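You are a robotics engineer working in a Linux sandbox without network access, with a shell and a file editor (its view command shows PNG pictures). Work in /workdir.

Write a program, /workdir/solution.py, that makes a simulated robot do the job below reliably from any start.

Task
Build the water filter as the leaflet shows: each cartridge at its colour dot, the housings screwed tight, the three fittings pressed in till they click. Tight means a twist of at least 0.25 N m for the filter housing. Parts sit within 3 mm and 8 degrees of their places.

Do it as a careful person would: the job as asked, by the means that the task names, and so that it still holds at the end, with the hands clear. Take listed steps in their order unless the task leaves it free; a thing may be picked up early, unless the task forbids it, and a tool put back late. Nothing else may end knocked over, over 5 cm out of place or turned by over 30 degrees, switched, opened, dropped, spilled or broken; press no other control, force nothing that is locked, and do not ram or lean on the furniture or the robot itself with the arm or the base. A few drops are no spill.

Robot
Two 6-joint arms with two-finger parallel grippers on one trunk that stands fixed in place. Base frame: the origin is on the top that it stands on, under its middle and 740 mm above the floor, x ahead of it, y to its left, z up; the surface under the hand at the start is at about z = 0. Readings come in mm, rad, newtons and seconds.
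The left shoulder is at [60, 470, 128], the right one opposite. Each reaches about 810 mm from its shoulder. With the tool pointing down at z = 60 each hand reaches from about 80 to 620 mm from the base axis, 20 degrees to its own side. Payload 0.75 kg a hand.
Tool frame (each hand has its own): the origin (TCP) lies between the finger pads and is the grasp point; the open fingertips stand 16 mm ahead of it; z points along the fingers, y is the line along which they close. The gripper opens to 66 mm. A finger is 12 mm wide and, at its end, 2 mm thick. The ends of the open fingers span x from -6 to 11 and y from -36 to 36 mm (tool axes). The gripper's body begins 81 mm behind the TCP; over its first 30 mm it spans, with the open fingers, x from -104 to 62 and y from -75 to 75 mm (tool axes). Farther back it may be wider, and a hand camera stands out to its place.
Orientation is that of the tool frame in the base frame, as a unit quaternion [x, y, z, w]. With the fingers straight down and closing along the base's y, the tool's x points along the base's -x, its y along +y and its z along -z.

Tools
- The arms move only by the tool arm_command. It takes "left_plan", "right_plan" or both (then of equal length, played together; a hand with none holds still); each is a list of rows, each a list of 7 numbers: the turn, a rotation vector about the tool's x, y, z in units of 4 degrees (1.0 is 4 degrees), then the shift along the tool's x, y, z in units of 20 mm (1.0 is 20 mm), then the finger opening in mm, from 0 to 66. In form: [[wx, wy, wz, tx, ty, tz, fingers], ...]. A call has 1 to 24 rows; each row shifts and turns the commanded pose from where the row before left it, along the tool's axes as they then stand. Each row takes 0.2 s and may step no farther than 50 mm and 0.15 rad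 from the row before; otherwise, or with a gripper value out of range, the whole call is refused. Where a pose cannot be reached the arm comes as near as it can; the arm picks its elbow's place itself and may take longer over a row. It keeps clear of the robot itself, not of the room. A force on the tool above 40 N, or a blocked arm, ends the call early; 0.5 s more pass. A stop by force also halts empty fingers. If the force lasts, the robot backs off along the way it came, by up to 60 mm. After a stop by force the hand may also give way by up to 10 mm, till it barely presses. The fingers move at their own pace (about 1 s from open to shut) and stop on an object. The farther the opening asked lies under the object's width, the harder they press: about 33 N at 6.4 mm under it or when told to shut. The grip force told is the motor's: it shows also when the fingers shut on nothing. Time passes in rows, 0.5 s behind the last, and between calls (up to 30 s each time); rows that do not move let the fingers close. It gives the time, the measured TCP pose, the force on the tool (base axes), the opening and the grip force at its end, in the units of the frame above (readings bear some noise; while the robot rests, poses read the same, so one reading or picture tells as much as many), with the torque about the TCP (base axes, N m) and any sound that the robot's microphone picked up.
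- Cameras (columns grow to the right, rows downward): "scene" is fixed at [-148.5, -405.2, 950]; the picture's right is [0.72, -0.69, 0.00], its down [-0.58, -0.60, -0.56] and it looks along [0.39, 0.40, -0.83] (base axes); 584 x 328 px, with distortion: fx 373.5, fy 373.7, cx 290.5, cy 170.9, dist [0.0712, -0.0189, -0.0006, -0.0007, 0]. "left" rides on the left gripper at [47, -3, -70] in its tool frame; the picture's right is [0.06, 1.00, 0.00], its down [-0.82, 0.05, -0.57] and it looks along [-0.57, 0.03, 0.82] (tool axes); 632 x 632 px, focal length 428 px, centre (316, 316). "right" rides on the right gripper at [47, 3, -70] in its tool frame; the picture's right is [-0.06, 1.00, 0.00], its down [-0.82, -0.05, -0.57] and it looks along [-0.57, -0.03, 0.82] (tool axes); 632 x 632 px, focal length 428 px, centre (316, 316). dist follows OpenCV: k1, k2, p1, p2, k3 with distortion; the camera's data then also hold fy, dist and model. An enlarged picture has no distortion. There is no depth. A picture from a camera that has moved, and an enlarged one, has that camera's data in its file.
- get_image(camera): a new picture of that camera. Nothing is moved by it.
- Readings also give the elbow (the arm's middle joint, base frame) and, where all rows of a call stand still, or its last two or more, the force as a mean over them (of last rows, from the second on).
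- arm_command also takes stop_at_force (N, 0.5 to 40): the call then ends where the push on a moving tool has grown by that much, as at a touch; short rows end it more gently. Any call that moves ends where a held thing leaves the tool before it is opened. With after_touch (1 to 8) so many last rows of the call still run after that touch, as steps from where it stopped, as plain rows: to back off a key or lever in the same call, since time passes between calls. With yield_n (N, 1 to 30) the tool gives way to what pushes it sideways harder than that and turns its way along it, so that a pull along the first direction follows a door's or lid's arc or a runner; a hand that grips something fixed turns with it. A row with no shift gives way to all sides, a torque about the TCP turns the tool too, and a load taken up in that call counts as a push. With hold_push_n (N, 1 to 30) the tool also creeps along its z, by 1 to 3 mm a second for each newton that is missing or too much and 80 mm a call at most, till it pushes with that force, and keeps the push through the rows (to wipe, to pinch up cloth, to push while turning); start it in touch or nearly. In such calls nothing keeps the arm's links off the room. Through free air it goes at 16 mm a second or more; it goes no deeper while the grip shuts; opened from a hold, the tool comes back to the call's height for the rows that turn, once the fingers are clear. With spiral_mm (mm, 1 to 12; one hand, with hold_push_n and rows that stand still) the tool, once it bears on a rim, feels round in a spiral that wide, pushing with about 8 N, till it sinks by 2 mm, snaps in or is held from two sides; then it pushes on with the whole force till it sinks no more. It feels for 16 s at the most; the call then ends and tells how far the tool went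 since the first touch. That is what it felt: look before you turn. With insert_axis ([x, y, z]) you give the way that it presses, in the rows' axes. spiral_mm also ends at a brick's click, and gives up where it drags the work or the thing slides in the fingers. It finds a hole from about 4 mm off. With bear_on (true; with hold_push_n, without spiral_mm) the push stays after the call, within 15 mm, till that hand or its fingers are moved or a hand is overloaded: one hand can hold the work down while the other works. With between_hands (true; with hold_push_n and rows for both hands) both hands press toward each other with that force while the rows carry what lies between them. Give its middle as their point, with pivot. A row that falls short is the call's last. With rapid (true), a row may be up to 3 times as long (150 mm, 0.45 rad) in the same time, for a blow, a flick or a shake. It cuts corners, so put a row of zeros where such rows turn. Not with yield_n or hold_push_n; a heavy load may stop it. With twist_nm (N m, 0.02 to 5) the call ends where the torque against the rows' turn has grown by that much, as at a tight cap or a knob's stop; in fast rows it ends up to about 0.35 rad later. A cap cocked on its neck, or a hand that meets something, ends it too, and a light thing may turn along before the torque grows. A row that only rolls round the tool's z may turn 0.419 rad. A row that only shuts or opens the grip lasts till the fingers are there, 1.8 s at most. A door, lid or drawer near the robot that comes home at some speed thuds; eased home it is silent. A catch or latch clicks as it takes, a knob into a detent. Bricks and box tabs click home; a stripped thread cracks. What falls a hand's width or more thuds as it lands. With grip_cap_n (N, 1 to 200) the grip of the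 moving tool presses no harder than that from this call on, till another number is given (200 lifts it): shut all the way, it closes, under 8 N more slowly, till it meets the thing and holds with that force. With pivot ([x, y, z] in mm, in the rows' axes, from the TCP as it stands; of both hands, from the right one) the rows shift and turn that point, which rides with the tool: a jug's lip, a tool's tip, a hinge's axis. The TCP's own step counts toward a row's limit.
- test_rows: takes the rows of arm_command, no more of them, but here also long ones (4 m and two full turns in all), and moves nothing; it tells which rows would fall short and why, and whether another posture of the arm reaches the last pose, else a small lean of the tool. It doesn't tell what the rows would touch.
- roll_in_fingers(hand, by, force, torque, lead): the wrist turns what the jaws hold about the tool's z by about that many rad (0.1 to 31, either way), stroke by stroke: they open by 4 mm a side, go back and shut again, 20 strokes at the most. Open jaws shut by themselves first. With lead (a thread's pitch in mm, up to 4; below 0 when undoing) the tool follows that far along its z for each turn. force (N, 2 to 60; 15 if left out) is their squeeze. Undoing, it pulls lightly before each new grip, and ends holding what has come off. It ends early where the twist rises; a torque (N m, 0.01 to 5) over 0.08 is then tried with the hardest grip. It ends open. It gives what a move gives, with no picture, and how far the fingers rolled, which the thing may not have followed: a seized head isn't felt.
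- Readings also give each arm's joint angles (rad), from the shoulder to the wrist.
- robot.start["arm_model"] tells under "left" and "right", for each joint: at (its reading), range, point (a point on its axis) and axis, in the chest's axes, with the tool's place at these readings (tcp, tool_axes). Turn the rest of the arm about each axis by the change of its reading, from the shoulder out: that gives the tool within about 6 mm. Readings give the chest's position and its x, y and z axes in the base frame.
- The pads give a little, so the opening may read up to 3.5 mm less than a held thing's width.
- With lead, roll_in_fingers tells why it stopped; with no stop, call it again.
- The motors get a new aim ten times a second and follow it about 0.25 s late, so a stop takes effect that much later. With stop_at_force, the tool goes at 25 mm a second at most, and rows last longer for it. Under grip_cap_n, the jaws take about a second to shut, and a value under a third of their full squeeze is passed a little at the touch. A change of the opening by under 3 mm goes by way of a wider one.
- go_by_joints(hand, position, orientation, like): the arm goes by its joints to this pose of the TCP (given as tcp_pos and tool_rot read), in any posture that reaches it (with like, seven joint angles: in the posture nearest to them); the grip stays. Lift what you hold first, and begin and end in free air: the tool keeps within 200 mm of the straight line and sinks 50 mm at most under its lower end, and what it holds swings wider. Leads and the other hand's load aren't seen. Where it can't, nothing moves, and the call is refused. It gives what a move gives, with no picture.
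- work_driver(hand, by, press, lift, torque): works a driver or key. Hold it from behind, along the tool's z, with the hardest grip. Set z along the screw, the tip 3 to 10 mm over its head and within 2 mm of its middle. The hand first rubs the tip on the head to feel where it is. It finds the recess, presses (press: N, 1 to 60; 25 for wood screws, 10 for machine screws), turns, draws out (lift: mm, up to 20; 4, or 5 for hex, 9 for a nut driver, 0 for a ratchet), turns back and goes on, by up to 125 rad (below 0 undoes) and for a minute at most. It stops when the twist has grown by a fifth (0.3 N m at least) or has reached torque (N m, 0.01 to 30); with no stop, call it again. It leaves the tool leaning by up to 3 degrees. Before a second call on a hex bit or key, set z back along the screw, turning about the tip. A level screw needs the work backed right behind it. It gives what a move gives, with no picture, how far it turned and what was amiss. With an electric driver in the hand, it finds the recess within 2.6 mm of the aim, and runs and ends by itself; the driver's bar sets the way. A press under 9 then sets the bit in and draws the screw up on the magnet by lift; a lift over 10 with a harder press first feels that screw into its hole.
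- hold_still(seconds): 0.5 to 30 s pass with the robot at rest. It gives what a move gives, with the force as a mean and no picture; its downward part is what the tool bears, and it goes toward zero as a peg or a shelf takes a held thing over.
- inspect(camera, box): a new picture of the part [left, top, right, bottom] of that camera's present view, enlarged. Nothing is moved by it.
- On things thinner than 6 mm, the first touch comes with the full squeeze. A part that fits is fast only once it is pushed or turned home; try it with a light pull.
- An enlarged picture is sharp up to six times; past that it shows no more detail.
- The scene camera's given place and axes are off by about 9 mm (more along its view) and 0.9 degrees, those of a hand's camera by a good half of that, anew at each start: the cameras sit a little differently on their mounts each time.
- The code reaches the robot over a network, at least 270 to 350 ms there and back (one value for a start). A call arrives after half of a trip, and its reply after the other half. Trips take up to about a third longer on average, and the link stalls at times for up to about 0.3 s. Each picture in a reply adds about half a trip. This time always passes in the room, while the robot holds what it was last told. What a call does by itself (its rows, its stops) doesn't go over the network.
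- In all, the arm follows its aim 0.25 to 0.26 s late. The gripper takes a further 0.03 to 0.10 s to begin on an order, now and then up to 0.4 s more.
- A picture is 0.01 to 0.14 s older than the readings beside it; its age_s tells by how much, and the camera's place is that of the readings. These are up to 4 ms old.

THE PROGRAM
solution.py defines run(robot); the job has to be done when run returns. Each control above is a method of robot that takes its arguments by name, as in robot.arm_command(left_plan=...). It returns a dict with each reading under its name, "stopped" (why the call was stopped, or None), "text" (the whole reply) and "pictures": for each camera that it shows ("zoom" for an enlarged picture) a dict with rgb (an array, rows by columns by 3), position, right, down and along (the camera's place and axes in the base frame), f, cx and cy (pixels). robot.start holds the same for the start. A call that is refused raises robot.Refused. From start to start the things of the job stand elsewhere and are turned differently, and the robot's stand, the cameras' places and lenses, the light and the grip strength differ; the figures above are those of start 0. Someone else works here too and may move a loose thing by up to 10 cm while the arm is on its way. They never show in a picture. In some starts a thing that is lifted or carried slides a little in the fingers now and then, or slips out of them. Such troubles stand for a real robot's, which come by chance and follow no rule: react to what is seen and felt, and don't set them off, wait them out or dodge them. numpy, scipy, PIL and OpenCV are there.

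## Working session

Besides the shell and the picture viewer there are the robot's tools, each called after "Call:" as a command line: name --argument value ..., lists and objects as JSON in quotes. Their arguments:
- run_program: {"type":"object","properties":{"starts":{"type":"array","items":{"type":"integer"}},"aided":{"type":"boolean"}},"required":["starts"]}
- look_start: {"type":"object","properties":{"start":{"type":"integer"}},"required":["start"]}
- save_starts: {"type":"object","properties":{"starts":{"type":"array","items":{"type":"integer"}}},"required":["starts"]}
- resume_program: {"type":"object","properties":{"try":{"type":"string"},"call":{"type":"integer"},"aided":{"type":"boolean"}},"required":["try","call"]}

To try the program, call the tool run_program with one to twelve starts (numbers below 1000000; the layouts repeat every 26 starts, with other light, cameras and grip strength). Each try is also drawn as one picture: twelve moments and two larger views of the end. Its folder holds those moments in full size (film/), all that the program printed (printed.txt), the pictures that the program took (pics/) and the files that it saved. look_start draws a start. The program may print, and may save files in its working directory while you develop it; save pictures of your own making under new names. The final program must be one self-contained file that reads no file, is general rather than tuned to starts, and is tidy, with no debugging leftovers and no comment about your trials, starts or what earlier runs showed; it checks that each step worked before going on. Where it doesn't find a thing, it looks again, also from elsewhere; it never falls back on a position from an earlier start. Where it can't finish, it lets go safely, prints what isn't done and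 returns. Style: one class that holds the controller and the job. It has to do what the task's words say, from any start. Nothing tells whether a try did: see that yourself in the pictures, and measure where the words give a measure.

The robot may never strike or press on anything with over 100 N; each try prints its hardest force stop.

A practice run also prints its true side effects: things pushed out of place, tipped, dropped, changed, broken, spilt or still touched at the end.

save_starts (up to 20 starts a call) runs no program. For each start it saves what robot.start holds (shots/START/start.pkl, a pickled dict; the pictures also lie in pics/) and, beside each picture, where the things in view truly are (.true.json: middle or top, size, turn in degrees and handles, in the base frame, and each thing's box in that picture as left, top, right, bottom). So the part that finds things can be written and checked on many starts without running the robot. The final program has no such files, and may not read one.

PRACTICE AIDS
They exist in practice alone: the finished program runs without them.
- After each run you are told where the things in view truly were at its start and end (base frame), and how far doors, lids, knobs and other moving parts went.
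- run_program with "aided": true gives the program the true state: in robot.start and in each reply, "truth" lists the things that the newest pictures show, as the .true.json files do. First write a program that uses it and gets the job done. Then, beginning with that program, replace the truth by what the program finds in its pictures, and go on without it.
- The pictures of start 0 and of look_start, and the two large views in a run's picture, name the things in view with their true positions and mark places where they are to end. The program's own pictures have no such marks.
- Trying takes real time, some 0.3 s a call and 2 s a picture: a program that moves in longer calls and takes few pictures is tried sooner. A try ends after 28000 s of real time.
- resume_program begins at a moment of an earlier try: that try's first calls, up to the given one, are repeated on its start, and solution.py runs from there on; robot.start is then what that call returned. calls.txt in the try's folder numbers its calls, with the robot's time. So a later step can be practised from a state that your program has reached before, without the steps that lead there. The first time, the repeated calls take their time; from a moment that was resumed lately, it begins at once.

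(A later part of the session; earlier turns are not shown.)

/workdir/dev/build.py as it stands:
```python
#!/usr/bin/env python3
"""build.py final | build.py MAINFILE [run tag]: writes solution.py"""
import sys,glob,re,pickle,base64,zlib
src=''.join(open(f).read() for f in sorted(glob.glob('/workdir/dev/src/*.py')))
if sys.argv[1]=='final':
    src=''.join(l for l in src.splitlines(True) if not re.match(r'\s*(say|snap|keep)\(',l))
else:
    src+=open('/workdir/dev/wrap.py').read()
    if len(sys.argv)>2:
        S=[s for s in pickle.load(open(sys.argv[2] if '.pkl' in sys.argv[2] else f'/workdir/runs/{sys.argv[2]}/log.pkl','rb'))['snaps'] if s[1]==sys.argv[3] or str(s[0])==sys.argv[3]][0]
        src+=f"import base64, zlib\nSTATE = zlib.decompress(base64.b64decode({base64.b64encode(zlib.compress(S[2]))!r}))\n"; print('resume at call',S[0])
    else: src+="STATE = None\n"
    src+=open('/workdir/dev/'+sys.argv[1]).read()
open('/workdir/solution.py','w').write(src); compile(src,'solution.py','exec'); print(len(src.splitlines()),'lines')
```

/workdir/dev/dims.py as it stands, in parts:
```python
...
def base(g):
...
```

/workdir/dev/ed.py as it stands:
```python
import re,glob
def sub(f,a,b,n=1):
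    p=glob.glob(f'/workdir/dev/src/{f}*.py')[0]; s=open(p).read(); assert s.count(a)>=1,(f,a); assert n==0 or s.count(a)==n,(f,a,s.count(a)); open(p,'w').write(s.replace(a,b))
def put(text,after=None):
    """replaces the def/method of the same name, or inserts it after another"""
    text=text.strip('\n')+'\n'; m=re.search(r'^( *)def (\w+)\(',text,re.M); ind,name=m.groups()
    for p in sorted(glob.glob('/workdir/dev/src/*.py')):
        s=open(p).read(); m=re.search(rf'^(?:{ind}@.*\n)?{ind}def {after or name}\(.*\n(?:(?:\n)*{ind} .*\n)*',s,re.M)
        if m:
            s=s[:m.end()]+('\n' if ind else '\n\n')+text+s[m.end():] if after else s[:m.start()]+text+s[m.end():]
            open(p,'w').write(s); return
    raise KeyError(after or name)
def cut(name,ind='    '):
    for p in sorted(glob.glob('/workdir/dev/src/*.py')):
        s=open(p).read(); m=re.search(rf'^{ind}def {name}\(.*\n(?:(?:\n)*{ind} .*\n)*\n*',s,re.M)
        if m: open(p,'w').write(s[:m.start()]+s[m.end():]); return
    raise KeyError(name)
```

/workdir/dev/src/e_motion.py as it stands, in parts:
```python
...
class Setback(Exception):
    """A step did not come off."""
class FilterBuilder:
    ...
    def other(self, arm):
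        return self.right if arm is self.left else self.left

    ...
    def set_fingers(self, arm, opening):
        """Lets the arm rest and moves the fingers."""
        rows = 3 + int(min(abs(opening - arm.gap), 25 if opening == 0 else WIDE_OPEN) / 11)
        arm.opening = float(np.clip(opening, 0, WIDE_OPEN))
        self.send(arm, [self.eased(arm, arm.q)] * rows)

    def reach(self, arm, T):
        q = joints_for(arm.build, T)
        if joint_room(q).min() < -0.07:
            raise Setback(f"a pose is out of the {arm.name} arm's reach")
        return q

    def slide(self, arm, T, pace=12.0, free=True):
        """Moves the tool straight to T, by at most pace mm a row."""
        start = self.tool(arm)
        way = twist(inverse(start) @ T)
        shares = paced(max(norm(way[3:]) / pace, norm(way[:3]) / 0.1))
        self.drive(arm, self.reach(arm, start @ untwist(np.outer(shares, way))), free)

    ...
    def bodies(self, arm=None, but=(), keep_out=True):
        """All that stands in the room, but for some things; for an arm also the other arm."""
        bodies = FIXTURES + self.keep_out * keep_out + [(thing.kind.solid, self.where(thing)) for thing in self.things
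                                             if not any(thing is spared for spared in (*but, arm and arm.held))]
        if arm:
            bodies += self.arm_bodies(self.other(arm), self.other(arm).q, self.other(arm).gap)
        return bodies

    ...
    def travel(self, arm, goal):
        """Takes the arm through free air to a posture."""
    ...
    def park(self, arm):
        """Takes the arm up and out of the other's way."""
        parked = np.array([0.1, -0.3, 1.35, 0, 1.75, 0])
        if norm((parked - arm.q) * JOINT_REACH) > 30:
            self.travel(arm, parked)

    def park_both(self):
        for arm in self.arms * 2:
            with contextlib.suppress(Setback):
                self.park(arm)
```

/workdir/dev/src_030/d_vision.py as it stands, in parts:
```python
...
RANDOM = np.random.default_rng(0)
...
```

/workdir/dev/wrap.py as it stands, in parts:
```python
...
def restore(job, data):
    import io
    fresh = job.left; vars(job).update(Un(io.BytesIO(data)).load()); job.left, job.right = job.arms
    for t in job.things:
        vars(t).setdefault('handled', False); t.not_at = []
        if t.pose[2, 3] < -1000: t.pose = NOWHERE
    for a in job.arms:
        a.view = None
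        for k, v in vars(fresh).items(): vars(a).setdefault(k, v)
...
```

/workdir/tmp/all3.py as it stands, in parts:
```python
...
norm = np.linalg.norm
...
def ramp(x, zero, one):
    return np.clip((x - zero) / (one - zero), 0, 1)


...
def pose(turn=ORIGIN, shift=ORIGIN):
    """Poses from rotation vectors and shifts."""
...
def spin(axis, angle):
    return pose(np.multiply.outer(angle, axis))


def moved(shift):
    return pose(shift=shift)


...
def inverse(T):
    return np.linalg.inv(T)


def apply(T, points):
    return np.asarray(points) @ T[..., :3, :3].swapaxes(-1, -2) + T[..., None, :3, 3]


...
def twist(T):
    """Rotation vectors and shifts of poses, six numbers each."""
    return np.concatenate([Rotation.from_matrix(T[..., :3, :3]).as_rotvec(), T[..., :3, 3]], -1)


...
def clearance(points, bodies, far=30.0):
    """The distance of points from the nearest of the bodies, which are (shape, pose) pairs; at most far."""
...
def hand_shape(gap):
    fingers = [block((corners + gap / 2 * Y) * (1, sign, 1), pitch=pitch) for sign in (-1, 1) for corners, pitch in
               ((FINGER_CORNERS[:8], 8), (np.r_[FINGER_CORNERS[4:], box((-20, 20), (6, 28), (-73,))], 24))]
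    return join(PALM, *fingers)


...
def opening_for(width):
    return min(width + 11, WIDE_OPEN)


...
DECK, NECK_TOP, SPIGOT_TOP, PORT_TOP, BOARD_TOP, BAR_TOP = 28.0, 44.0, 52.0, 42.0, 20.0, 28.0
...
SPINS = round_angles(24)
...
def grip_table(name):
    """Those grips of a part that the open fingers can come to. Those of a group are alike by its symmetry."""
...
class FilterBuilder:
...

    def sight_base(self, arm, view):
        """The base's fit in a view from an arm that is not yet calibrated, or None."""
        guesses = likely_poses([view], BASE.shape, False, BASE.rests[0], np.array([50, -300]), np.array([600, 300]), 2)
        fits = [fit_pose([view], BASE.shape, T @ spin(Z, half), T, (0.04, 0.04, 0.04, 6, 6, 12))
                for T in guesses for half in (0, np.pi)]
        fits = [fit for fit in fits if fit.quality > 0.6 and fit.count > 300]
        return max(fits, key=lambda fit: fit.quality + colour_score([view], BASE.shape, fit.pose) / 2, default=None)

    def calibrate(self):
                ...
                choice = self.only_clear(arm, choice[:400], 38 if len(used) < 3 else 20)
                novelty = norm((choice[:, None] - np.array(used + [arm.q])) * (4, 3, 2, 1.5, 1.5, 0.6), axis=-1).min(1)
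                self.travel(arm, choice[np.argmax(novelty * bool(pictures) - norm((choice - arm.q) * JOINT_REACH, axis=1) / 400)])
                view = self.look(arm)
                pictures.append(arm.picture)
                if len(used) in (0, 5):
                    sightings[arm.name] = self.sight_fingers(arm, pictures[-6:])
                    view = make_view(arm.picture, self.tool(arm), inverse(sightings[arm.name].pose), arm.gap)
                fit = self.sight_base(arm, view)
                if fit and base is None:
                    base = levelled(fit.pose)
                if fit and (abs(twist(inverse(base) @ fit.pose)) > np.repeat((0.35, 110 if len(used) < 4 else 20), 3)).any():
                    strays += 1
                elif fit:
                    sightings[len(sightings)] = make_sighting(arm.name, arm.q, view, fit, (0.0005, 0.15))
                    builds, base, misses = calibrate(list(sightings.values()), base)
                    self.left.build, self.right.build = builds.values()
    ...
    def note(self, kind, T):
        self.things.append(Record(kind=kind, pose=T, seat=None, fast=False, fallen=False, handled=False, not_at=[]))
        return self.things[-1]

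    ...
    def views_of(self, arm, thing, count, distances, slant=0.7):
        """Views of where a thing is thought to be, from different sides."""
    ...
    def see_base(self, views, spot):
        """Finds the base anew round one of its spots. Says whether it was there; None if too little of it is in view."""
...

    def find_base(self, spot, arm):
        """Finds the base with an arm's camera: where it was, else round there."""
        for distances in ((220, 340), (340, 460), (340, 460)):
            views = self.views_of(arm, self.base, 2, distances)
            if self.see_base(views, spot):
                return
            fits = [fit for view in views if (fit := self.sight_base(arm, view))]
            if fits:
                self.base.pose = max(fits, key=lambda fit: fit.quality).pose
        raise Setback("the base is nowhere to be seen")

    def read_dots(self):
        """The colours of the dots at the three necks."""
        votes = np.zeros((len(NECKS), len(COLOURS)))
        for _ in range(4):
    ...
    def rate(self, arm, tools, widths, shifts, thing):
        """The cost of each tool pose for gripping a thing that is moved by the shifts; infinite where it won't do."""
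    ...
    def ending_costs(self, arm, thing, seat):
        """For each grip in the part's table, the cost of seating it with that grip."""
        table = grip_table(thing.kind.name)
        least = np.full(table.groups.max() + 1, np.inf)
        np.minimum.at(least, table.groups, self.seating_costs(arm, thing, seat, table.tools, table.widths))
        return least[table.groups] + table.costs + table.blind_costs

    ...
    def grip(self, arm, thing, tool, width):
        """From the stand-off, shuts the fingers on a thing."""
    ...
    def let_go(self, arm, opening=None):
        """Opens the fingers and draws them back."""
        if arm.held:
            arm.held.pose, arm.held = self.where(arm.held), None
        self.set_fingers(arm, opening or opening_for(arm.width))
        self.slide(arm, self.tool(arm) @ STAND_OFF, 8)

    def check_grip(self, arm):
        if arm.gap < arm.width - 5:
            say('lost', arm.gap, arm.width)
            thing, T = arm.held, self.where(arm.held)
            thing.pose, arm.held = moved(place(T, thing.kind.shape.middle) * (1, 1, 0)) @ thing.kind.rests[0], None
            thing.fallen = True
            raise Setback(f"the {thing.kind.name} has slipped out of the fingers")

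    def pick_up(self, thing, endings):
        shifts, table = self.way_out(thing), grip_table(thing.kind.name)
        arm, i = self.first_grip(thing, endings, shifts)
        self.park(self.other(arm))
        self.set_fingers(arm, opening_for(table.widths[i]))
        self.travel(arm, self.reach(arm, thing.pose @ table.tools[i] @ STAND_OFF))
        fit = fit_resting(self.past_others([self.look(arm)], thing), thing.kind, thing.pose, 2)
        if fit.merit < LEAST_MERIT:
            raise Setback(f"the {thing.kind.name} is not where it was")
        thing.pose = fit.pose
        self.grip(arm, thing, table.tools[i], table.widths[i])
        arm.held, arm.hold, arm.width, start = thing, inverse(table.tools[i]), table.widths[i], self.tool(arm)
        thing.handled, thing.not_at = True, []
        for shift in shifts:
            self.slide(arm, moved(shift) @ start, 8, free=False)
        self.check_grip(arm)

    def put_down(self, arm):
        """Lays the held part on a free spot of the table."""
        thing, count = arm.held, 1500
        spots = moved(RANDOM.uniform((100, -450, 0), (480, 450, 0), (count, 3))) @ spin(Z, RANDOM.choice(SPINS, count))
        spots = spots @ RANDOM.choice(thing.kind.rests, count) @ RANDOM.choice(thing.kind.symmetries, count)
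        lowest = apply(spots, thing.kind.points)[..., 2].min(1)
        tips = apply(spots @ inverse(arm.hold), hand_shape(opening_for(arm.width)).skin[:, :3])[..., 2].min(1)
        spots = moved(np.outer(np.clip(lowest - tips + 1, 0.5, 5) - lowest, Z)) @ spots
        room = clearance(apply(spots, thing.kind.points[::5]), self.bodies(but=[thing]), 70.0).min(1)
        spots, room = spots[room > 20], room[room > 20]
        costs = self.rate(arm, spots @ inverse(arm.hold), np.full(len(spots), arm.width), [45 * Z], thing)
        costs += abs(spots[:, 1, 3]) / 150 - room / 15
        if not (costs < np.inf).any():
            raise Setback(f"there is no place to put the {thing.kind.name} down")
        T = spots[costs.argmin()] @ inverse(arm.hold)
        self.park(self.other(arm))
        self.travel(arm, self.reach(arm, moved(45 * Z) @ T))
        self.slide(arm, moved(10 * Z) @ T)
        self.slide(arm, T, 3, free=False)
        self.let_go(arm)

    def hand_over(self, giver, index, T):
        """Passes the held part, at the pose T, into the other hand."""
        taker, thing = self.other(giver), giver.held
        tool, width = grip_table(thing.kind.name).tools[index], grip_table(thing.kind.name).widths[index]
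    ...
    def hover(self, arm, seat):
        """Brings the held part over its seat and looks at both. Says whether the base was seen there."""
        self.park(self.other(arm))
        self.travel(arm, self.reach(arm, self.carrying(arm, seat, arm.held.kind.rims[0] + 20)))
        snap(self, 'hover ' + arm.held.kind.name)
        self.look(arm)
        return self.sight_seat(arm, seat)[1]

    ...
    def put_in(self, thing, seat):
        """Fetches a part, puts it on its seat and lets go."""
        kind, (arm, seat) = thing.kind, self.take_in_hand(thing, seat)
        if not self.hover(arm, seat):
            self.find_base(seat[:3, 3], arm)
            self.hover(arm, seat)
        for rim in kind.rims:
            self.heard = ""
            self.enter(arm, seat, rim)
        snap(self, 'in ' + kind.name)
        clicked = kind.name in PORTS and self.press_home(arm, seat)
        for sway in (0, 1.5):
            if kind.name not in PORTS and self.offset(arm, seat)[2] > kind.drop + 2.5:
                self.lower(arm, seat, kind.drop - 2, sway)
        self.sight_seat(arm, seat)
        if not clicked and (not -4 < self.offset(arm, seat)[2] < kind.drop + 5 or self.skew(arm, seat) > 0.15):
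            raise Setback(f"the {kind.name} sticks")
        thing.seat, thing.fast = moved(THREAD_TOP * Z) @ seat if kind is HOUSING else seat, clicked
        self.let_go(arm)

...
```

```bash
cd /workdir/dev; cat > p2.py <<'E'
from ed import *
put('''
    def put_down(self, arm):
        """Lays the held part on a free spot of the table: as it rests, or else in any way that the grip allows."""
        thing, kind, count = arm.held, arm.held.kind, 2400
        askew = np.arange(count) % 3 == 0
        attitudes = RANDOM.choice(kind.rests, count) @ RANDOM.choice(kind.symmetries, count)
        attitudes = spin(Z, RANDOM.choice(SPINS, count)) @ pose(RANDOM.normal(0, 0.6, (count, 3)) * askew[:, None]) @ attitudes
        spots = moved(RANDOM.uniform((100, -450, 0), (480, 450, 0), (count, 3))) @ attitudes
        lowest = apply(spots, kind.points)[..., 2].min(1)
        tips = apply(spots @ inverse(arm.hold), hand_shape(opening_for(arm.width)).skin[:, :3])[..., 2].min(1)
        spots = moved(np.outer(np.clip(lowest - tips + 1, 0.5, 5) - lowest, Z)) @ spots
        room = clearance(apply(spots, kind.points[::5]), self.bodies(but=[thing]), 70.0).min(1)
        tools, costs = spots[room > 20] @ inverse(arm.hold), (abs(spots[:, 1, 3]) / 150 - room / 15 + 20 * askew)[room > 20]
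        costs += self.rate(arm, tools, np.full(len(tools), arm.width), [45 * Z], thing)
        if not (costs < np.inf).any():
            raise Setback(f"there is no place to put the {kind.name} down")
        T = tools[costs.argmin()]
        self.park(self.other(arm))
        self.travel(arm, self.reach(arm, moved(45 * Z) @ T))
        self.slide(arm, moved(10 * Z) @ T)
        self.slide(arm, T, 3, free=False)
        thing.fallen = True
        self.let_go(arm)
''')
sub('g_','''        table = grip_table(thing.kind.name)
        picks = np.array([self.rate(arm, thing.pose @ table.tools, table.widths, shifts, thing) + table.costs for arm in self.arms])
''','''        table = grip_table(thing.kind.name)
        picks = np.array([self.picking_costs(arm, thing, shifts) for arm in self.arms])
''')
put('''
    def picking_costs(self, arm, thing, shifts):
        """For each grip in the part's table, the cost of picking it up with that grip."""
        table, lowest = grip_table(thing.kind.name), apply(thing.pose, thing.kind.points)[:, 2].min()
        sunk = sum(level - lowest for level in (0, BOARD_TOP) if 0 < level - lowest < 4.5)
        tools = moved(sunk * Z) @ thing.pose @ table.tools     # a part that seems sunk shows where the top truly is
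        costs = self.rate(arm, tools, table.widths, shifts, thing) + table.costs
        return costs + sum(5 * ramp(norm(twist(inverse(T) @ tools)[:, :3], axis=1), 1, 0) for T in thing.vain_grips)
''',after='way_out')
sub('f_','handled=False, not_at=[]))','handled=False, not_at=[], vain_grips=[]))')
sub('h_','''        self.set_fingers(arm, opening_for(table.widths[i]))
        self.travel(''','''        self.set_fingers(arm, opening_for(table.widths[i]))
        thing.vain_grips.append(thing.pose @ table.tools[i])
        self.travel(''')
sub('h_','''            self.slide(arm, moved(shift) @ start, 8, free=False)
        self.check_grip(arm)
''','''            self.slide(arm, moved(shift) @ start, 8, free=False)
        self.check_grip(arm)
        thing.vain_grips = []
''')
sub('i_','''            self.find_base(seat[:3, 3], arm)
            self.hover(arm, seat)''','''            self.park(arm)
            self.find_base(seat[:3, 3], self.other(arm))
            self.hover(arm, seat)''')
E
python p2.py; sed -i "s/vars(t).setdefault('handled', False); t.not_at = \[\]/vars(t).setdefault('handled', False); t.not_at = []; vars(t).setdefault('vain_grips', [])/" wrap.py; grep -c "offset (True, None)\|offset (True, False)\|offset (False" /workdir/runs/0{28,29,30}_*/events.txt | grep -v ":0"; for d in /workdir/runs/0{28,29,30}_*; do grep -A12 "SNAP hover" $d/events.txt | grep -E "SNAP hover| offset " | grep -A1 "SNAP hover" | grep -B1 -E "offset \((True|False), (None|False)" | tr '\n' ' ' | tr -s ' ' | cut -c1-300; done; cat src/d_vision.py
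```

```text
/workdir/runs/030_start42/events.txt:4
/workdir/runs/030_start45/events.txt:5
/workdir/runs/030_start47/events.txt:8
/workdir/runs/030_start48/events.txt:10
/workdir/runs/030_start49/events.txt:7
/workdir/runs/030_start50/events.txt:4
/workdir/runs/030_start51/events.txt:17
[429] SNAP hover housing [430] offset (True, None) [ 0.01 1.76 124.39] tilt [-0.19 0.67 -0.2 ] [436] SNAP hover housing [437] offset (True, None) [ -2.45 0.38 109.16] tilt [0.18 1.12 0.32] 
[475] SNAP hover housing [476] offset (True, None) [ 0.99 0.21 112.1 ] tilt [ 0.57 0.86 -0.11] [482] SNAP hover housing [483] offset (True, None) [ -2.12 -0.25 121.11] tilt [-0.26 -0.36 0.07] 
[453] SNAP hover housing [454] offset (True, None) [ -0.82 -0.03 120.52] tilt [ 0.03 -0.54 0.01] [460] SNAP hover housing [461] offset (True, None) [ 0.08 -0.74 118.01] tilt [ 0.25 -0.19 -0.02] 
[417] SNAP hover housing [418] offset (True, None) [ 3.07 0.93 117.76] tilt [ 0.55 -0.67 -0.13] [425] SNAP hover housing [426] offset (True, None) [ 0.04 0.68 118.01] tilt [ 0.46 0.04 -0.16] 
[214] SNAP hover orange cartridge [215] offset (True, None) [ 3.77 -0.53 44.99] tilt [1.14 1.33 0.24] [231] SNAP hover orange cartridge [232] offset (True, None) [-0.96 0.22 41.38] tilt [-0.04 0.33 -0.06] [239] SNAP hover orange cartridge [240] offset (True, None) [-4.8 -0.18 44.23] tilt [ 0.19 -0.2
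[545] SNAP hover housing [546] offset (True, None) [ -2.47 0.68 117.86] tilt [ 0.3 -0.32 -0.08] [555] SNAP hover housing [556] offset (True, None) [ 2.09 -0.99 120.28] tilt [ 0.07 0.11 -0.29] 
[481] SNAP hover housing [482] offset (True, None) [ -0.45 -0.11 118.08] tilt [-0.41 -0.1 0.07] [497] SNAP hover housing [498] offset (True, None) [ -1.42 7.15 119.66] tilt [-0.56 10.18 -0.4 ] [516] SNAP hover housing [517] offset (True, None) [ -2.11 1.42 119.04] tilt [-0.25 3.23 -0.4 ] -- [889] SN
# --------------------------------------------------------------------------------------------------------- vision

RANDOM = np.random.default_rng(0)
CELL = 3.0
FINGER_PATCHES = (np.s_[540:600, 5:25], np.s_[540:600, -20:-2], np.s_[330:350, 10:50], np.s_[330:350, -50:-10])


def project(view, points):
    """Pixels of points that are given in the camera's frame."""
    return view.focal * points[..., :2] / np.maximum(points[..., 2:], 5) + view.centre


def pixel(image, spots):
    """The values of an image nearest to some spots; spots outside take the border's."""
    limit = np.array(image.shape[1::-1]) - 1
    columns, rows = np.moveaxis(np.clip(spots + 0.5, 0, limit).astype(int), -1, 0)
    return image[rows, columns]


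def blot_out(mask, view, points):
    """Clears a view's mask where the convex body over some points of the room shows."""
    local = apply(inverse(view.camera), points)
    if (local[:, 2] > 5).any():
        cv2.fillConvexPoly(mask, cv2.convexHull(project(view, local[local[:, 2] > 5]).astype(np.int32)), 0)


def make_view(picture, tool, mount, gap):
    """A hand camera's picture, white-balanced on the grey fingers, with a mask of what these leave free."""
    image = cv2.GaussianBlur(np.asarray(picture["rgb"], np.float32), (0, 0), 0.7)
    grey = np.median(np.concatenate([image[patch].reshape(-1, 3) for patch in FINGER_PATCHES]), 0) + 1
    view = Record(image=image * np.clip(grey.mean() / grey, 0.8, 1.25), camera=tool @ mount, fields={}, hidden_by=[],
                  focal=picture["f"], centre=np.array([picture["cx"], picture["cy"]]) - 0.5)
    free = np.pad(np.ones(np.subtract(image.shape[:2], 2), np.uint8), 1)
    for sign in (-1, 1) if gap is not None else ():
        blot_out(free, view, apply(tool, (FINGER_CORNERS + gap / 2 * Y) * (1, sign, 1)))
    view.free = view.vacant = cv2.erode(free, np.ones((11, 11))) > 0
    view.grain = np.median(norm(image[::3, 2::3] - image[::3, :-2:3], axis=-1)) / 2 + 0.3
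    return view


def edge_field(image, blur, valid):
    """For each pixel the doubled direction across the nearby edge, as a complex number of size 0 to 1."""
    gx, gy = (cv2.Sobel(image, cv2.CV_32F, *order, scale=1 / 8) for order in ((1, 0), (0, 1)))
    xx, yy, xy = (cv2.GaussianBlur(cv2.transform(a * b, np.ones((1, 3))) * valid, (0, 0), blur)
                  for a, b in ((gx, gx), (gy, gy), (gx, gy)))
    floor = 2 * float(np.median(np.r_[(xx + yy)[valid][::7], 0])) + 1 / blur
    return (xx - yy + 2j * xy) / (xx + yy + floor) * valid


def tint_match(colours, tint):
    """How well colours agree with a tint, from 0 to 1."""
    r, g, b = np.moveaxis(np.log(np.maximum(colours, 0) + 8), -1, 0)
    level = colours.mean(-1)
    if tint in ("white", "grey", "black"):
        plain = ramp(np.maximum(np.maximum(b - r, g - r), 0.5 * (r - b)), 0.17, 0.07)
        return plain * {"white": ramp(level, 90, 140), "grey": 1, "black": ramp(level, 135, 100)}[tint]
    if tint == "board":
        return ramp(g - r, 0.02, 0.07) * ramp(g - b, -0.03, 0.02) * ramp(level, 170, 140)
    if tint == "orange":
        return ramp(r - b, 0.3, 0.55) * ramp(g - b, 0.12, 0.25)
    if tint == "green":
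        return ramp(g - r, 0.13, 0.24) * ramp(g - b, 0.12, 0.22)
    if tint == "blue":
        return ramp(b - r, 0.35, 0.55) * ramp(b - g, 0.15, 0.28)
    return ramp(r - g, 0.2, 0.45) * ramp(g - b, 0.25, 0.12)


def in_sight(view, points):
    """Which points of the room are in the picture and hidden neither by the fingers nor by known things."""
    seen = pixel(view.free, project(view, apply(inverse(view.camera), points)))
    if view.hidden_by and seen.any():
        rays = np.linspace(points[seen], view.camera[:3, 3], 40)[1:-4]
        girth = np.outer(ramp(np.arange(len(rays)), 0, 5), norm(rays[1] - rays[0], axis=1) / 2.5)
        seen[seen] = (clearance(rays, view.hidden_by, 10.0) > girth).all(0)
    return seen


def seen_outline(view, shape, T):
    """The outline of a shape at T as the view has it, in the room's frame."""
    points, directions = outline(shape, place(inverse(T), view.camera[:3, 3]))
    points, directions = apply(T, points), directions @ T[:3, :3].T
    seen = in_sight(view, points)
    return points[seen], directions[seen]


def seen_colours(view, shape, T):
    """The colours that a view has on the skin of a shape at T, and the tints that belong there."""
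    skin = shape.skin[shape.skin[:, 6] > 0]
    rays = unit(place(inverse(T), view.camera[:3, 3]) - skin[:, :3])
    facing = (rays * skin[:, 3:6]).sum(1) > 0.35
    skin, rays = skin[facing], rays[facing]
    skin = skin[distance_to(shape, skin[:, None, :3] + rays[:, None] * np.geomspace(1, 130, 12)[:, None]).min(1) > 0]
    points = apply(T, skin[:, :3])
    seen = in_sight(view, points)
    return pixel(view.image, project(view, apply(inverse(view.camera), points[seen]))), skin[seen, 6].astype(int)


def colour_score(views, shape, T):
    colours, tints = (np.concatenate(parts) for parts in zip(*(seen_colours(view, shape, T) for view in views)))
    shares = [tint_match(colours[tints == k], TINTS[k]).mean() for k in set(tints) if (tints == k).sum() > 4]
    return sum(shares) / max(len(shares), 1)


def agreement(view, spots, ahead, blur):
    """How well the picture's edges at some spots run toward the spots ahead of them, from -1 to 1."""
    if blur not in view.fields:
        view.fields[blur] = edge_field(view.image, blur, view.free)
    return -(pixel(view.fields[blur], spots) * (unit(ahead - spots) @ (1, -1j)) ** 2).real


def course_score(views, shape, T, blur):
    """How well the pictures' edges run along the outline. Unlike their places, this holds for shiny things too."""
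    scores = []
    for view in views:
        points, directions = seen_outline(view, shape, T)
        spots = project(view, apply(inverse(view.camera), np.array([points, points + directions])))
        scores += list(agreement(view, *spots, blur))
    return sum(scores) / max(len(scores), 20)


def search_pose(views, shape, T, about, spread):
    """The pose near T at which the outline follows the pictures' edges best; it varies in the frame about."""
    back, marks = inverse(about), []
    for view in views:
        points, directions = seen_outline(view, shape, T)
        some = RANDOM.permutation(len(points))[:110]
        marks.append(apply(back, np.r_[points[some], points[some] + directions[some]]))
    best = np.zeros((1, 6))
    for share, count in ((1, 1500), (0.4, 500), (0.16, 400), (0.06, 300), (0.025, 200)):
        tries = np.r_[best, best[RANDOM.integers(len(best), size=count)] + share * RANDOM.normal(size=(count, 6))]
        poses, total = about @ untwist(tries * spread), 0
        for view, mark in zip(views, marks):
            if len(mark):
                spots, ahead = np.split(project(view, apply(inverse(view.camera) @ poses, mark)), 2, axis=1)
                blur = (1.2, 3.0, 7.0)[np.searchsorted((4, 18), np.median(abs(spots[-30:] - spots[0])))]
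                total = total + agreement(view, spots, ahead, blur).sum(1)
        score = 2 * total / max(sum(map(len, marks)), 1) - 0.002 * (tries ** 2).sum(1)
        best = tries[np.argsort(-score)[:count // 100]]
    return about @ untwist(best[0] * spread) @ back @ T


def match_edges(view, shape, T, reach):
    """Looks across the outline for the picture's edges, within about reach pixels.

    Gives the outline's points, the gradients of their misses (pixels per mm), the misses, and how clearly each
    was found (0 to 1).
    """
    points, directions = seen_outline(view, shape, T)
    if not len(points):
        return points, points, np.zeros(0), np.zeros(0)
    local = apply(inverse(view.camera), points)
    spots = project(view, local)
    course = unit(project(view, local + 0.1 * directions @ view.camera[:3, :3]) - spots)
    normal = course[:, ::-1] * (1, -1)
    steps = np.arange(-2 * reach - 1.5, 2 * reach + 1.6, 0.5)
    grid = spots[:, None] + normal[:, None] * steps[:, None]
    strips = [cv2.remap(view.image, (grid + side * course[:, None]).astype(np.float32), None, cv2.INTER_CUBIC)
              for side in (-1.5, 0, 1.5)]
    profile = sum(strips) / 3
    slope = norm(profile[:, 2:] - profile[:, :-2], axis=-1)
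    before, peak, after = slope[:, :-2], slope[:, 1:-1], slope[:, 2:]
    askew = norm(strips[2] - strips[0], axis=-1)[:, 2:-2] / 3
    real = (peak >= before) & (peak > after) & (peak > 2.2 * view.grain) & (askew < 0.6 * peak)
    merit = real * pixel(view.free, grid[:, 2:-2]) * peak ** 0.7 * np.exp(-0.5 * (steps[2:-2] / reach) ** 2)
    at = np.arange(len(points)), merit.argmax(1)
    misses = steps[2:-2][at[1]] + 0.25 * (before - after)[at] / np.minimum((before - 2 * peak + after)[at], -1e-6)
    gradients = np.c_[normal, -(normal * local[:, :2]).sum(1) / local[:, 2]] * view.focal / local[:, 2:]
    found = (merit[at] > 0) * ramp(peak[at] / view.grain, 2, 5) * ramp(askew[at] / (peak[at] + 1e-6), 0.45, 0.2)
    return points, gradients @ view.camera[:3, :3].T, misses * (found > 0), found


def fit_pose(views, shape, guess, about, spread, search=True):
    """Fits a shape to pictures. It may lie off the guess by spread (three turns, three shifts) in the frame about.

    Gives the pose, the share of the outline that lies on edges, the number of outline points in sight, and the
    information that the pictures hold on a twist in the room's frame.
    """
    spread, back = np.asarray(spread, float), inverse(about)
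    T = search_pose(views, shape, guess, about, spread) if search else guess
    for reach in (3.0, 2.0, 1.5, 1.2, 1.0):
        points, gradients, misses, found = map(np.concatenate, zip(*(match_edges(v, shape, T, reach) for v in views)))
        J = np.c_[np.cross(points, gradients), gradients]
        scaled, offset, step = J @ adjoint(about) * spread, twist(back @ T @ inverse(guess) @ about) / spread, 0 * spread
        for _ in range(4):
            weights = found / (1 + ((misses - scaled @ step) / (0.4 * reach)) ** 2)
            weighted = scaled.T * weights * min(1, 40 * len(views) / max(weights.sum(), 1))    # edges err together
            step = np.linalg.solve(weighted @ scaled + np.eye(6), weighted @ misses - offset)
        T = about @ untwist(step * spread) @ back @ T
    good = found * ramp(abs(misses - scaled @ step), 1.1, 0.5)
    return Record(pose=T, quality=good.sum() / max(len(good), 20), count=len(good), information=(J.T * weights) @ J)


def make_sighting(hand, q, view, fit, floor):
    """A fit as calibrate takes it; floor is the least doubt in its turn and in its shift."""
    A = adjoint(fit.pose)
    doubt = inverse(A.T @ fit.information @ A + np.diag([10] * 3 + [1e-4] * 3)) / 2 + np.diag(np.repeat(floor, 3)) ** 2
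    return Record(hand=hand, q=q, pose=inverse(view.camera) @ fit.pose, weights=np.linalg.cholesky(inverse(doubt)).T)


def level_maps(views, level, corner, size, tints):
    """What the views show on a level plane, cell by cell: whether it is seen, its edges and its tints."""
    maps = {name: np.zeros(size[::-1], np.float32) for name in ("seen", "cos", "sin", *tints)}
    for view in views:
        eye = view.camera[:3, 3]
        height = max(eye[2] - level, 1)
        first, last = (np.clip((eye[:2] + side * (1.1 * height + 100) - corner) / CELL, 0, size).astype(int) for side in (-1, 1))
        if min(last - first) < 4:
            continue
        x, y = corner + CELL * first
        rays = inverse(view.camera)[:3] @ [[CELL / 2, 0, x], [0, CELL / 2, y], [0, 0, level], [0, 0, 1]]
        warp = np.r_[view.focal * rays[:2] + np.outer(view.centre, rays[2]), rays[2:]]
        smooth = cv2.GaussianBlur(view.image, (0, 0), min(0.17 * CELL * view.focal / height, 4))
        flat, free = (cv2.warpPerspective(image, warp, (2 * (last - first)).tolist(), flags=cv2.INTER_LINEAR | cv2.WARP_INVERSE_MAP,
                                          borderMode=cv2.BORDER_REPLICATE) for image in (smooth, view.vacant.astype(np.uint8)))
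        rows, columns = np.ogrid[:flat.shape[0], :flat.shape[1]]
        free = (free > 0) & (rays[2, 0] * columns + rays[2, 1] * rows + rays[2, 2] > 20)
        field = edge_field(flat, 1.3, free)[::2, ::2]
        layers = dict(seen=1, cos=field.real, sin=field.imag, **{tint: tint_match(flat[::2, ::2], tint) for tint in tints})
        for name, layer in layers.items():
            maps[name][first[1]:last[1], first[0]:last[0]] += layer * free[::2, ::2]
    return {name: np.minimum(layer, 1) if name == "seen" else layer / (maps["seen"] + 0.3) for name, layer in maps.items()}


def stencil(shape, rest):
    """A resting shape from above: some outline points with their directions, and some skin points with tints."""
    eye = place(inverse(rest), 600 * Z)
    points, directions = outline(shape, eye)
    edges = np.c_[apply(rest, points), directions @ rest[:3, :3].T]
    skin = shape.skin[(shape.skin[:, 6] > 0) & (shape.skin[:, 3:6] @ rest[2, :3] > 0.4)]
    skin = skin[distance_to(shape, skin[:, None, :3] + np.outer(np.geomspace(1, 130, 12), rest[2, :3])).min(1) > 0]
    edges = edges[abs(edges[:, 5]) < 0.95]
    headings = np.round(np.arctan2(edges[:, 4], edges[:, 3]) * 4 / np.pi).astype(int) % 4
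    rare_first = np.argsort(RANDOM.random(len(edges)) * np.bincount(headings)[headings] ** 0.6)
    return edges[rare_first[:80]], RANDOM.permutation(np.c_[apply(rest, skin[:, :3]), skin[:, 6]])[:30]


def likely_poses(views, shape, is_round, rest, low, high, count):
    """The poses between the corners low and high in which a shape at rest matches the views best."""
    edges, paint = stencil(shape, rest)
    radius = norm(np.r_[edges[:, :2], paint[:, :2]], axis=1).max()
    border, (width, depth) = int(radius / CELL) + 2, ((high - low) / CELL).astype(int)
    heights = np.r_[edges[:, 2], paint[:, 2]]
    layers = np.round((heights - np.median(heights)) / max(9, np.ptp(heights) / 7))
    maps = {layer: level_maps(views, heights[layers == layer].mean(), low - border * CELL,
                              (width + 2 * border, depth + 2 * border),
                              {TINTS[int(k)] for k in paint[layers[len(edges):] == layer, 3]}) for layer in set(layers)}
    turns = 1 if is_round and rest[2, 2] > 0.9 else int(np.clip(radius, 20, 90))
    best, best_yaw = np.full((depth, width), -1, np.float32), np.zeros((depth, width))
    for yaw in round_angles(turns):
        cells = np.round(apply(spin(Z, yaw), np.r_[edges[:, :3], paint[:, :3]])[:, :2] / CELL).astype(int) + border
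        course = 2 * (np.arctan2(edges[:, 4], edges[:, 3]) + yaw)
        edge, tint, seen = np.zeros((3, depth, width), np.float32)
        for i, ((x, y), layer) in enumerate(zip(cells, layers)):
            terms = ([("cos", -np.cos(course[i]), edge), ("sin", -np.sin(course[i]), edge)] if i < len(edges) else
                     [(TINTS[int(paint[i - len(edges), 3])], 1, tint), ("seen", 1, seen)])
            for name, weight, total in terms:
                cv2.scaleAdd(maps[layer][name][y:y + depth, x:x + width], float(weight), total, total)
        share = np.maximum(seen / len(paint), 0.7)
        score = (edge / len(edges) / share + 0.1) * (tint / len(paint) / share + 0.15)
        best_yaw[score > best] = yaw
        best = np.maximum(best, score)
    rows, columns = np.nonzero((best == cv2.dilate(best, np.ones((9, 9)))) & (best > 0.1))
    return [pose(best_yaw[y, x] * Z, (*(low + CELL * np.array([x, y])), 0)) @ rest
            for y, x in sorted(zip(rows, columns), key=lambda cell: -best[cell])[:count]]


def best_views(views, kind, T, count=3):
    """The views that show most of a thing at T, and largest."""
    points = apply(T, RANDOM.permutation(kind.points)[:30])
    worth = [in_sight(view, points).mean() / norm(view.camera[:3, 3] - points.mean(0)) for view in views]
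    return [views[i] for i in np.argsort(worth)[::-1][:count] if worth[i] >= 0.3 * max(worth)]


def shown(views, kind, T):
    """How fully the best of the views show a thing at T: 1 where it is enough to know the thing by."""
    points = apply(T, RANDOM.permutation(kind.points)[:40])
    return ramp(max(in_sight(view, points).mean() for view in views), 0, 0.5)


def promise(views, kind, T):
    """A quick measure of how well a thing near T agrees with the views."""
    views = best_views(views, kind, T)
    return course_score(views, kind.shape, T, 3.0) * (0.1 + colour_score(views, kind.shape, T)) * shown(views, kind, T)


def fit_thing(views, kind, guess, about, spread):
    """As fit_pose; the fit's match tells how well the outline agrees, and its merit counts in the colours too."""
    fit = max((fit_pose(views, kind.shape, guess, about, spread, search) for search in (False, True)),
              key=lambda fit: fit.quality)
    fit.match = (fit.quality + course_score(views, kind.shape, fit.pose, 1.2)) / 2
    fit.merit = fit.match * (0.1 + colour_score(views, kind.shape, fit.pose))
    keep(views, kind, guess, fit)
    return fit


def fit_resting(views, kind, guess, reach=4.0, askew=False):
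    """Fits a thing that rests within about reach mm of the guess. One that has fallen may lie askew on something."""
    size, lean = norm(kind.shape.high - kind.shape.low), 0.025 * reach if kind is SPOUT else 0.006
    yaw = 0.001 if kind.is_round and abs(guess[2, 2]) > 0.9 else min(3 * reach / size, 0.3)
    views, middle = best_views(views, kind, guess), moved(place(guess, kind.shape.middle))
    fit = fit_thing(views, kind, guess, middle, (lean, lean, yaw, reach, reach, 1 + lean * size / 3))
    for _ in range(2 * askew):
        leaning = fit_thing(views, kind, fit.pose, middle, (reach / 25, reach / 25, yaw, reach, reach, reach))
        fit = leaning if leaning.merit > fit.merit + 0.08 else fit
    return fit


def table_edge(views, axis, inner, outer):
    """Where, between inner and outer along x (0) or y (1), the table top ends; inner if that does not show."""
    corner, size = np.array([150.0, -550]), np.array([170, 366])
    corner[axis], size[axis] = min(inner, outer), abs(outer - inner) / CELL
    maps = level_maps(views, 0, corner, size, ())
    strength = (1 - 2 * axis) * maps["cos"].sum(axis) / np.maximum(maps["seen"].sum(axis), 30)
    places = corner[axis] + CELL * np.flatnonzero(strength > max(0.8 * strength.max(), 0.4))
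    return min(places, key=lambda value: abs(value - inner), default=inner)
```

```bash
cd /workdir/dev; cat > p3.py <<'E'
from ed import *
sub('i_','''            self.park(arm)
            self.find_base(seat[:3, 3], self.other(arm))
''','''            self.find_base(seat[:3, 3], arm)
''')
put('''
    def find_base(self, spot, arm):
        """Finds the base with an arm's camera where it was, else round there with that of an empty hand."""
        for distances in ((220, 340), (260, 400), (340, 460), (340, 460)):
            self.park(self.other(arm))
            views = self.views_of(arm, self.base, 1 if arm.held else 2, distances)
            if self.see_base(views, spot):
                return
            fits = [fit for view in views if (fit := self.sight_base(view))]
            if fits:
                self.base.pose = max(fits, key=lambda fit: fit.quality).pose
            arm = self.other(arm) if arm.held else arm
        raise Setback("the base is nowhere to be seen")
''')
sub('f_','def sight_base(self, arm, view)','def sight_base(self, view)')
sub('f_','self.sight_base(arm, view)','self.sight_base(view)')
sub('f_','''"""The base's fit in a view from an arm that is not yet calibrated, or None."""''','''"""Searches a view, also one from an arm that is not yet calibrated, for the base. Gives its fit or None."""''')
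E
python p3.py; cat src/b_shapes.py; python build.py final; python lint.py 1 | grep -v "unused local" | cut -c1-60 | head -70 | tr '\n' ';'
```

```text
# --------------------------------------------------------------------------------------------------------- shapes
# A shape is made of rods (two ends, two radii, bore) and convex blocks (planes). It carries points on its edges
# (place, direction), on the axes of its rods (place, axis, radius, slope) and on its skin (place, normal, tint).

TINTS = ("any", "white", "grey", "black", "board", "orange", "green", "blue", "red")


def make_shape(rods=(), blocks=(), edges=(), cores=(), skin=()):
    skin = np.reshape(skin, (-1, 7))
    low, high = skin[:, :3].min(0), skin[:, :3].max(0)
    return Record(rods=list(rods), blocks=list(blocks), edges=np.reshape(edges, (-1, 6)),
                  cores=np.reshape(cores, (-1, 8)), skin=skin, low=low, high=high, middle=(low + high) / 2)


def join(*shapes):
    return make_shape(**{name: [row for shape in shapes for row in getattr(shape, name)]
                         for name in ("rods", "blocks", "edges", "cores", "skin")})


def lathe(profile, tint="any", bore=0.0, at=np.eye(4), rims=None):
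    """A turned piece. Its profile and its visible rims (all, if not given) are lists of (height, radius)."""
    axis, tint = at[:3, 2], TINTS.index(tint)
    rods, edges, cores, skin = [], [], [], []

    def spokes(radius, pitch):
        return (at @ spin(Z, round_angles(4 * int(np.clip(1.6 * radius / pitch, 2, 12)))))[:, :3, 0]

    for z, r in profile if rims is None else rims:
        edges += [(*(place(at, z * Z) + r * s), *np.cross(axis, s)) for s in spokes(r, 2.5)]
    closed = [(profile[0][0], bore), *profile, (profile[-1][0], bore)]
    for (z0, r0), (z1, r1) in zip(closed, closed[1:]):
        length = np.hypot(z1 - z0, r1 - r0)
        for z, r in np.linspace((z0, r0), (z1, r1), int(length / 7) + 3)[:-1]:
            skin += [(*(place(at, z * Z) + r * s), *unit((z1 - z0) * s + (r0 - r1) * axis), tint) for s in spokes(r, 6)]
        if z1 > z0:
            rods.append((place(at, z0 * Z), place(at, z1 * Z), r0, r1, bore))
            marks = np.linspace((z0, r0), (z1, r1), 2 * int(length / 2.8) + 1)[1::2]
            cores += [(*place(at, z * Z), *axis, r, (r1 - r0) / (z1 - z0)) for z, r in marks]
    return make_shape(rods, (), edges, cores, skin)


def block(corners, tint="any", lines=(), pitch=20.0):
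    """The convex body over some corners. Its visible edges are given as polylines."""
    hull = ConvexHull(corners)
    edges, skin = [], {}
    for line in lines:
        for a, b in itertools.pairwise(np.array(line, float)):
            edges += [(*p, *unit(b - a)) for p in np.linspace(a, b, int(2 * norm(b - a) / pitch) + 6)[1:-1]]
    for triangle, plane in zip(hull.points[hull.simplices], hull.equations):
        a, b, c = triangle[np.argsort(norm(np.roll(triangle, 1, 0) - np.roll(triangle, 2, 0), axis=1))]
        for s in np.linspace(0, 1, int(norm(b - a) / pitch) + 2):
            for p in np.linspace(a + s * (b - a), a + s * (c - a), int(s * norm(c - b) / pitch) + 2):
                skin[tuple(np.round(p * 4 / pitch))] = (*p, *plane[:3], TINTS.index(tint))
    return make_shape((), [np.unique(hull.equations.round(4), axis=0)], edges, (), list(skin.values()))


def box(xs, ys, zs):
    return list(itertools.product(xs, ys, zs))


def rectangle(x, y, z):
    return [(x, y, z), (-x, y, z), (-x, -y, z), (x, -y, z), (x, y, z)]


def distance_to(shape, points):
    """The distance of points, given in the shape's frame, from the shape; below zero inside it."""
    nearest = np.full(points.shape[:-1], np.inf)
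    for a, b, r0, r1, bore in shape.rods:
        length, offset = norm(b - a), points - a
        along = offset @ (b - a) / length
        radial = np.sqrt(np.maximum(np.einsum("...i,...i", offset, offset) - along ** 2, 0))
        side = radial - r0 - (r1 - r0) * np.clip(along / length, 0, 1)
        side = np.maximum(side, bore - radial) if bore else side
        end = np.maximum(-along, along - length)
        nearest = np.minimum(nearest, np.where((side > 0) & (end > 0), np.hypot(side, end), np.maximum(side, end)))
    for planes in shape.blocks:
        nearest = np.minimum(nearest, (points @ planes[:, :3].T + planes[:, 3]).max(-1))
    return nearest


def clearance(points, bodies, far=30.0):
    """The distance of points from the nearest of the bodies, which are (shape, pose) pairs; at most far."""
    flat = points.reshape(-1, 3)
    nearest = np.full(len(flat), far)
    if not len(flat):
        return nearest.reshape(points.shape[:-1])
    bounds = np.array(box(*np.stack([flat.min(0), flat.max(0)], 1)))
    for shape, T in bodies:
        back, low, high = inverse(T), shape.low - far, shape.high + far
        local = apply(back, bounds)
        if (local.max(0) > low).all() and (local.min(0) < high).all():
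            local = apply(back, flat)
            close = np.flatnonzero(((local > low) & (local < high)).all(1))
            if len(close):
                nearest[close] = np.minimum(nearest[close], distance_to(shape, local[close]))
    return nearest.reshape(points.shape[:-1])


def outline(shape, eye):
    """Places and directions of the edge and silhouette points that show from an eye in the shape's frame."""
    centre, axis, radius, slope = np.split(shape.cores, [3, 6, 7], axis=1)
    along = ((eye - centre) * axis).sum(1, keepdims=True)
    across = eye - centre - along * axis
    cosine = (radius + slope * along) / np.maximum(norm(across, axis=1, keepdims=True), 1e-6)
    rows = [shape.edges]
    for sign in (-1, 1):
        spoke = cosine * unit(across) + sign * np.sqrt(np.maximum(1 - cosine ** 2, 0)) * np.cross(axis, unit(across))
        rows.append(np.c_[centre + radius * spoke, unit(axis + slope * spoke)][abs(cosine[:, 0]) < 0.9])
    rows = np.concatenate(rows)
    rays = rows[:, None, :3] + unit(eye - rows[:, None, :3]) * np.geomspace(0.8, 130, 16)[:, None]
    return np.hsplit(rows[distance_to(shape, rays).min(1) > -0.06], 2)


1884 lines
unused ['NECK_TOP', 'PORT_TOP', 'SPIGOT_TOP', 'cartridge_sha;unused methods {'build', '__init__'};long lines 48;
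```

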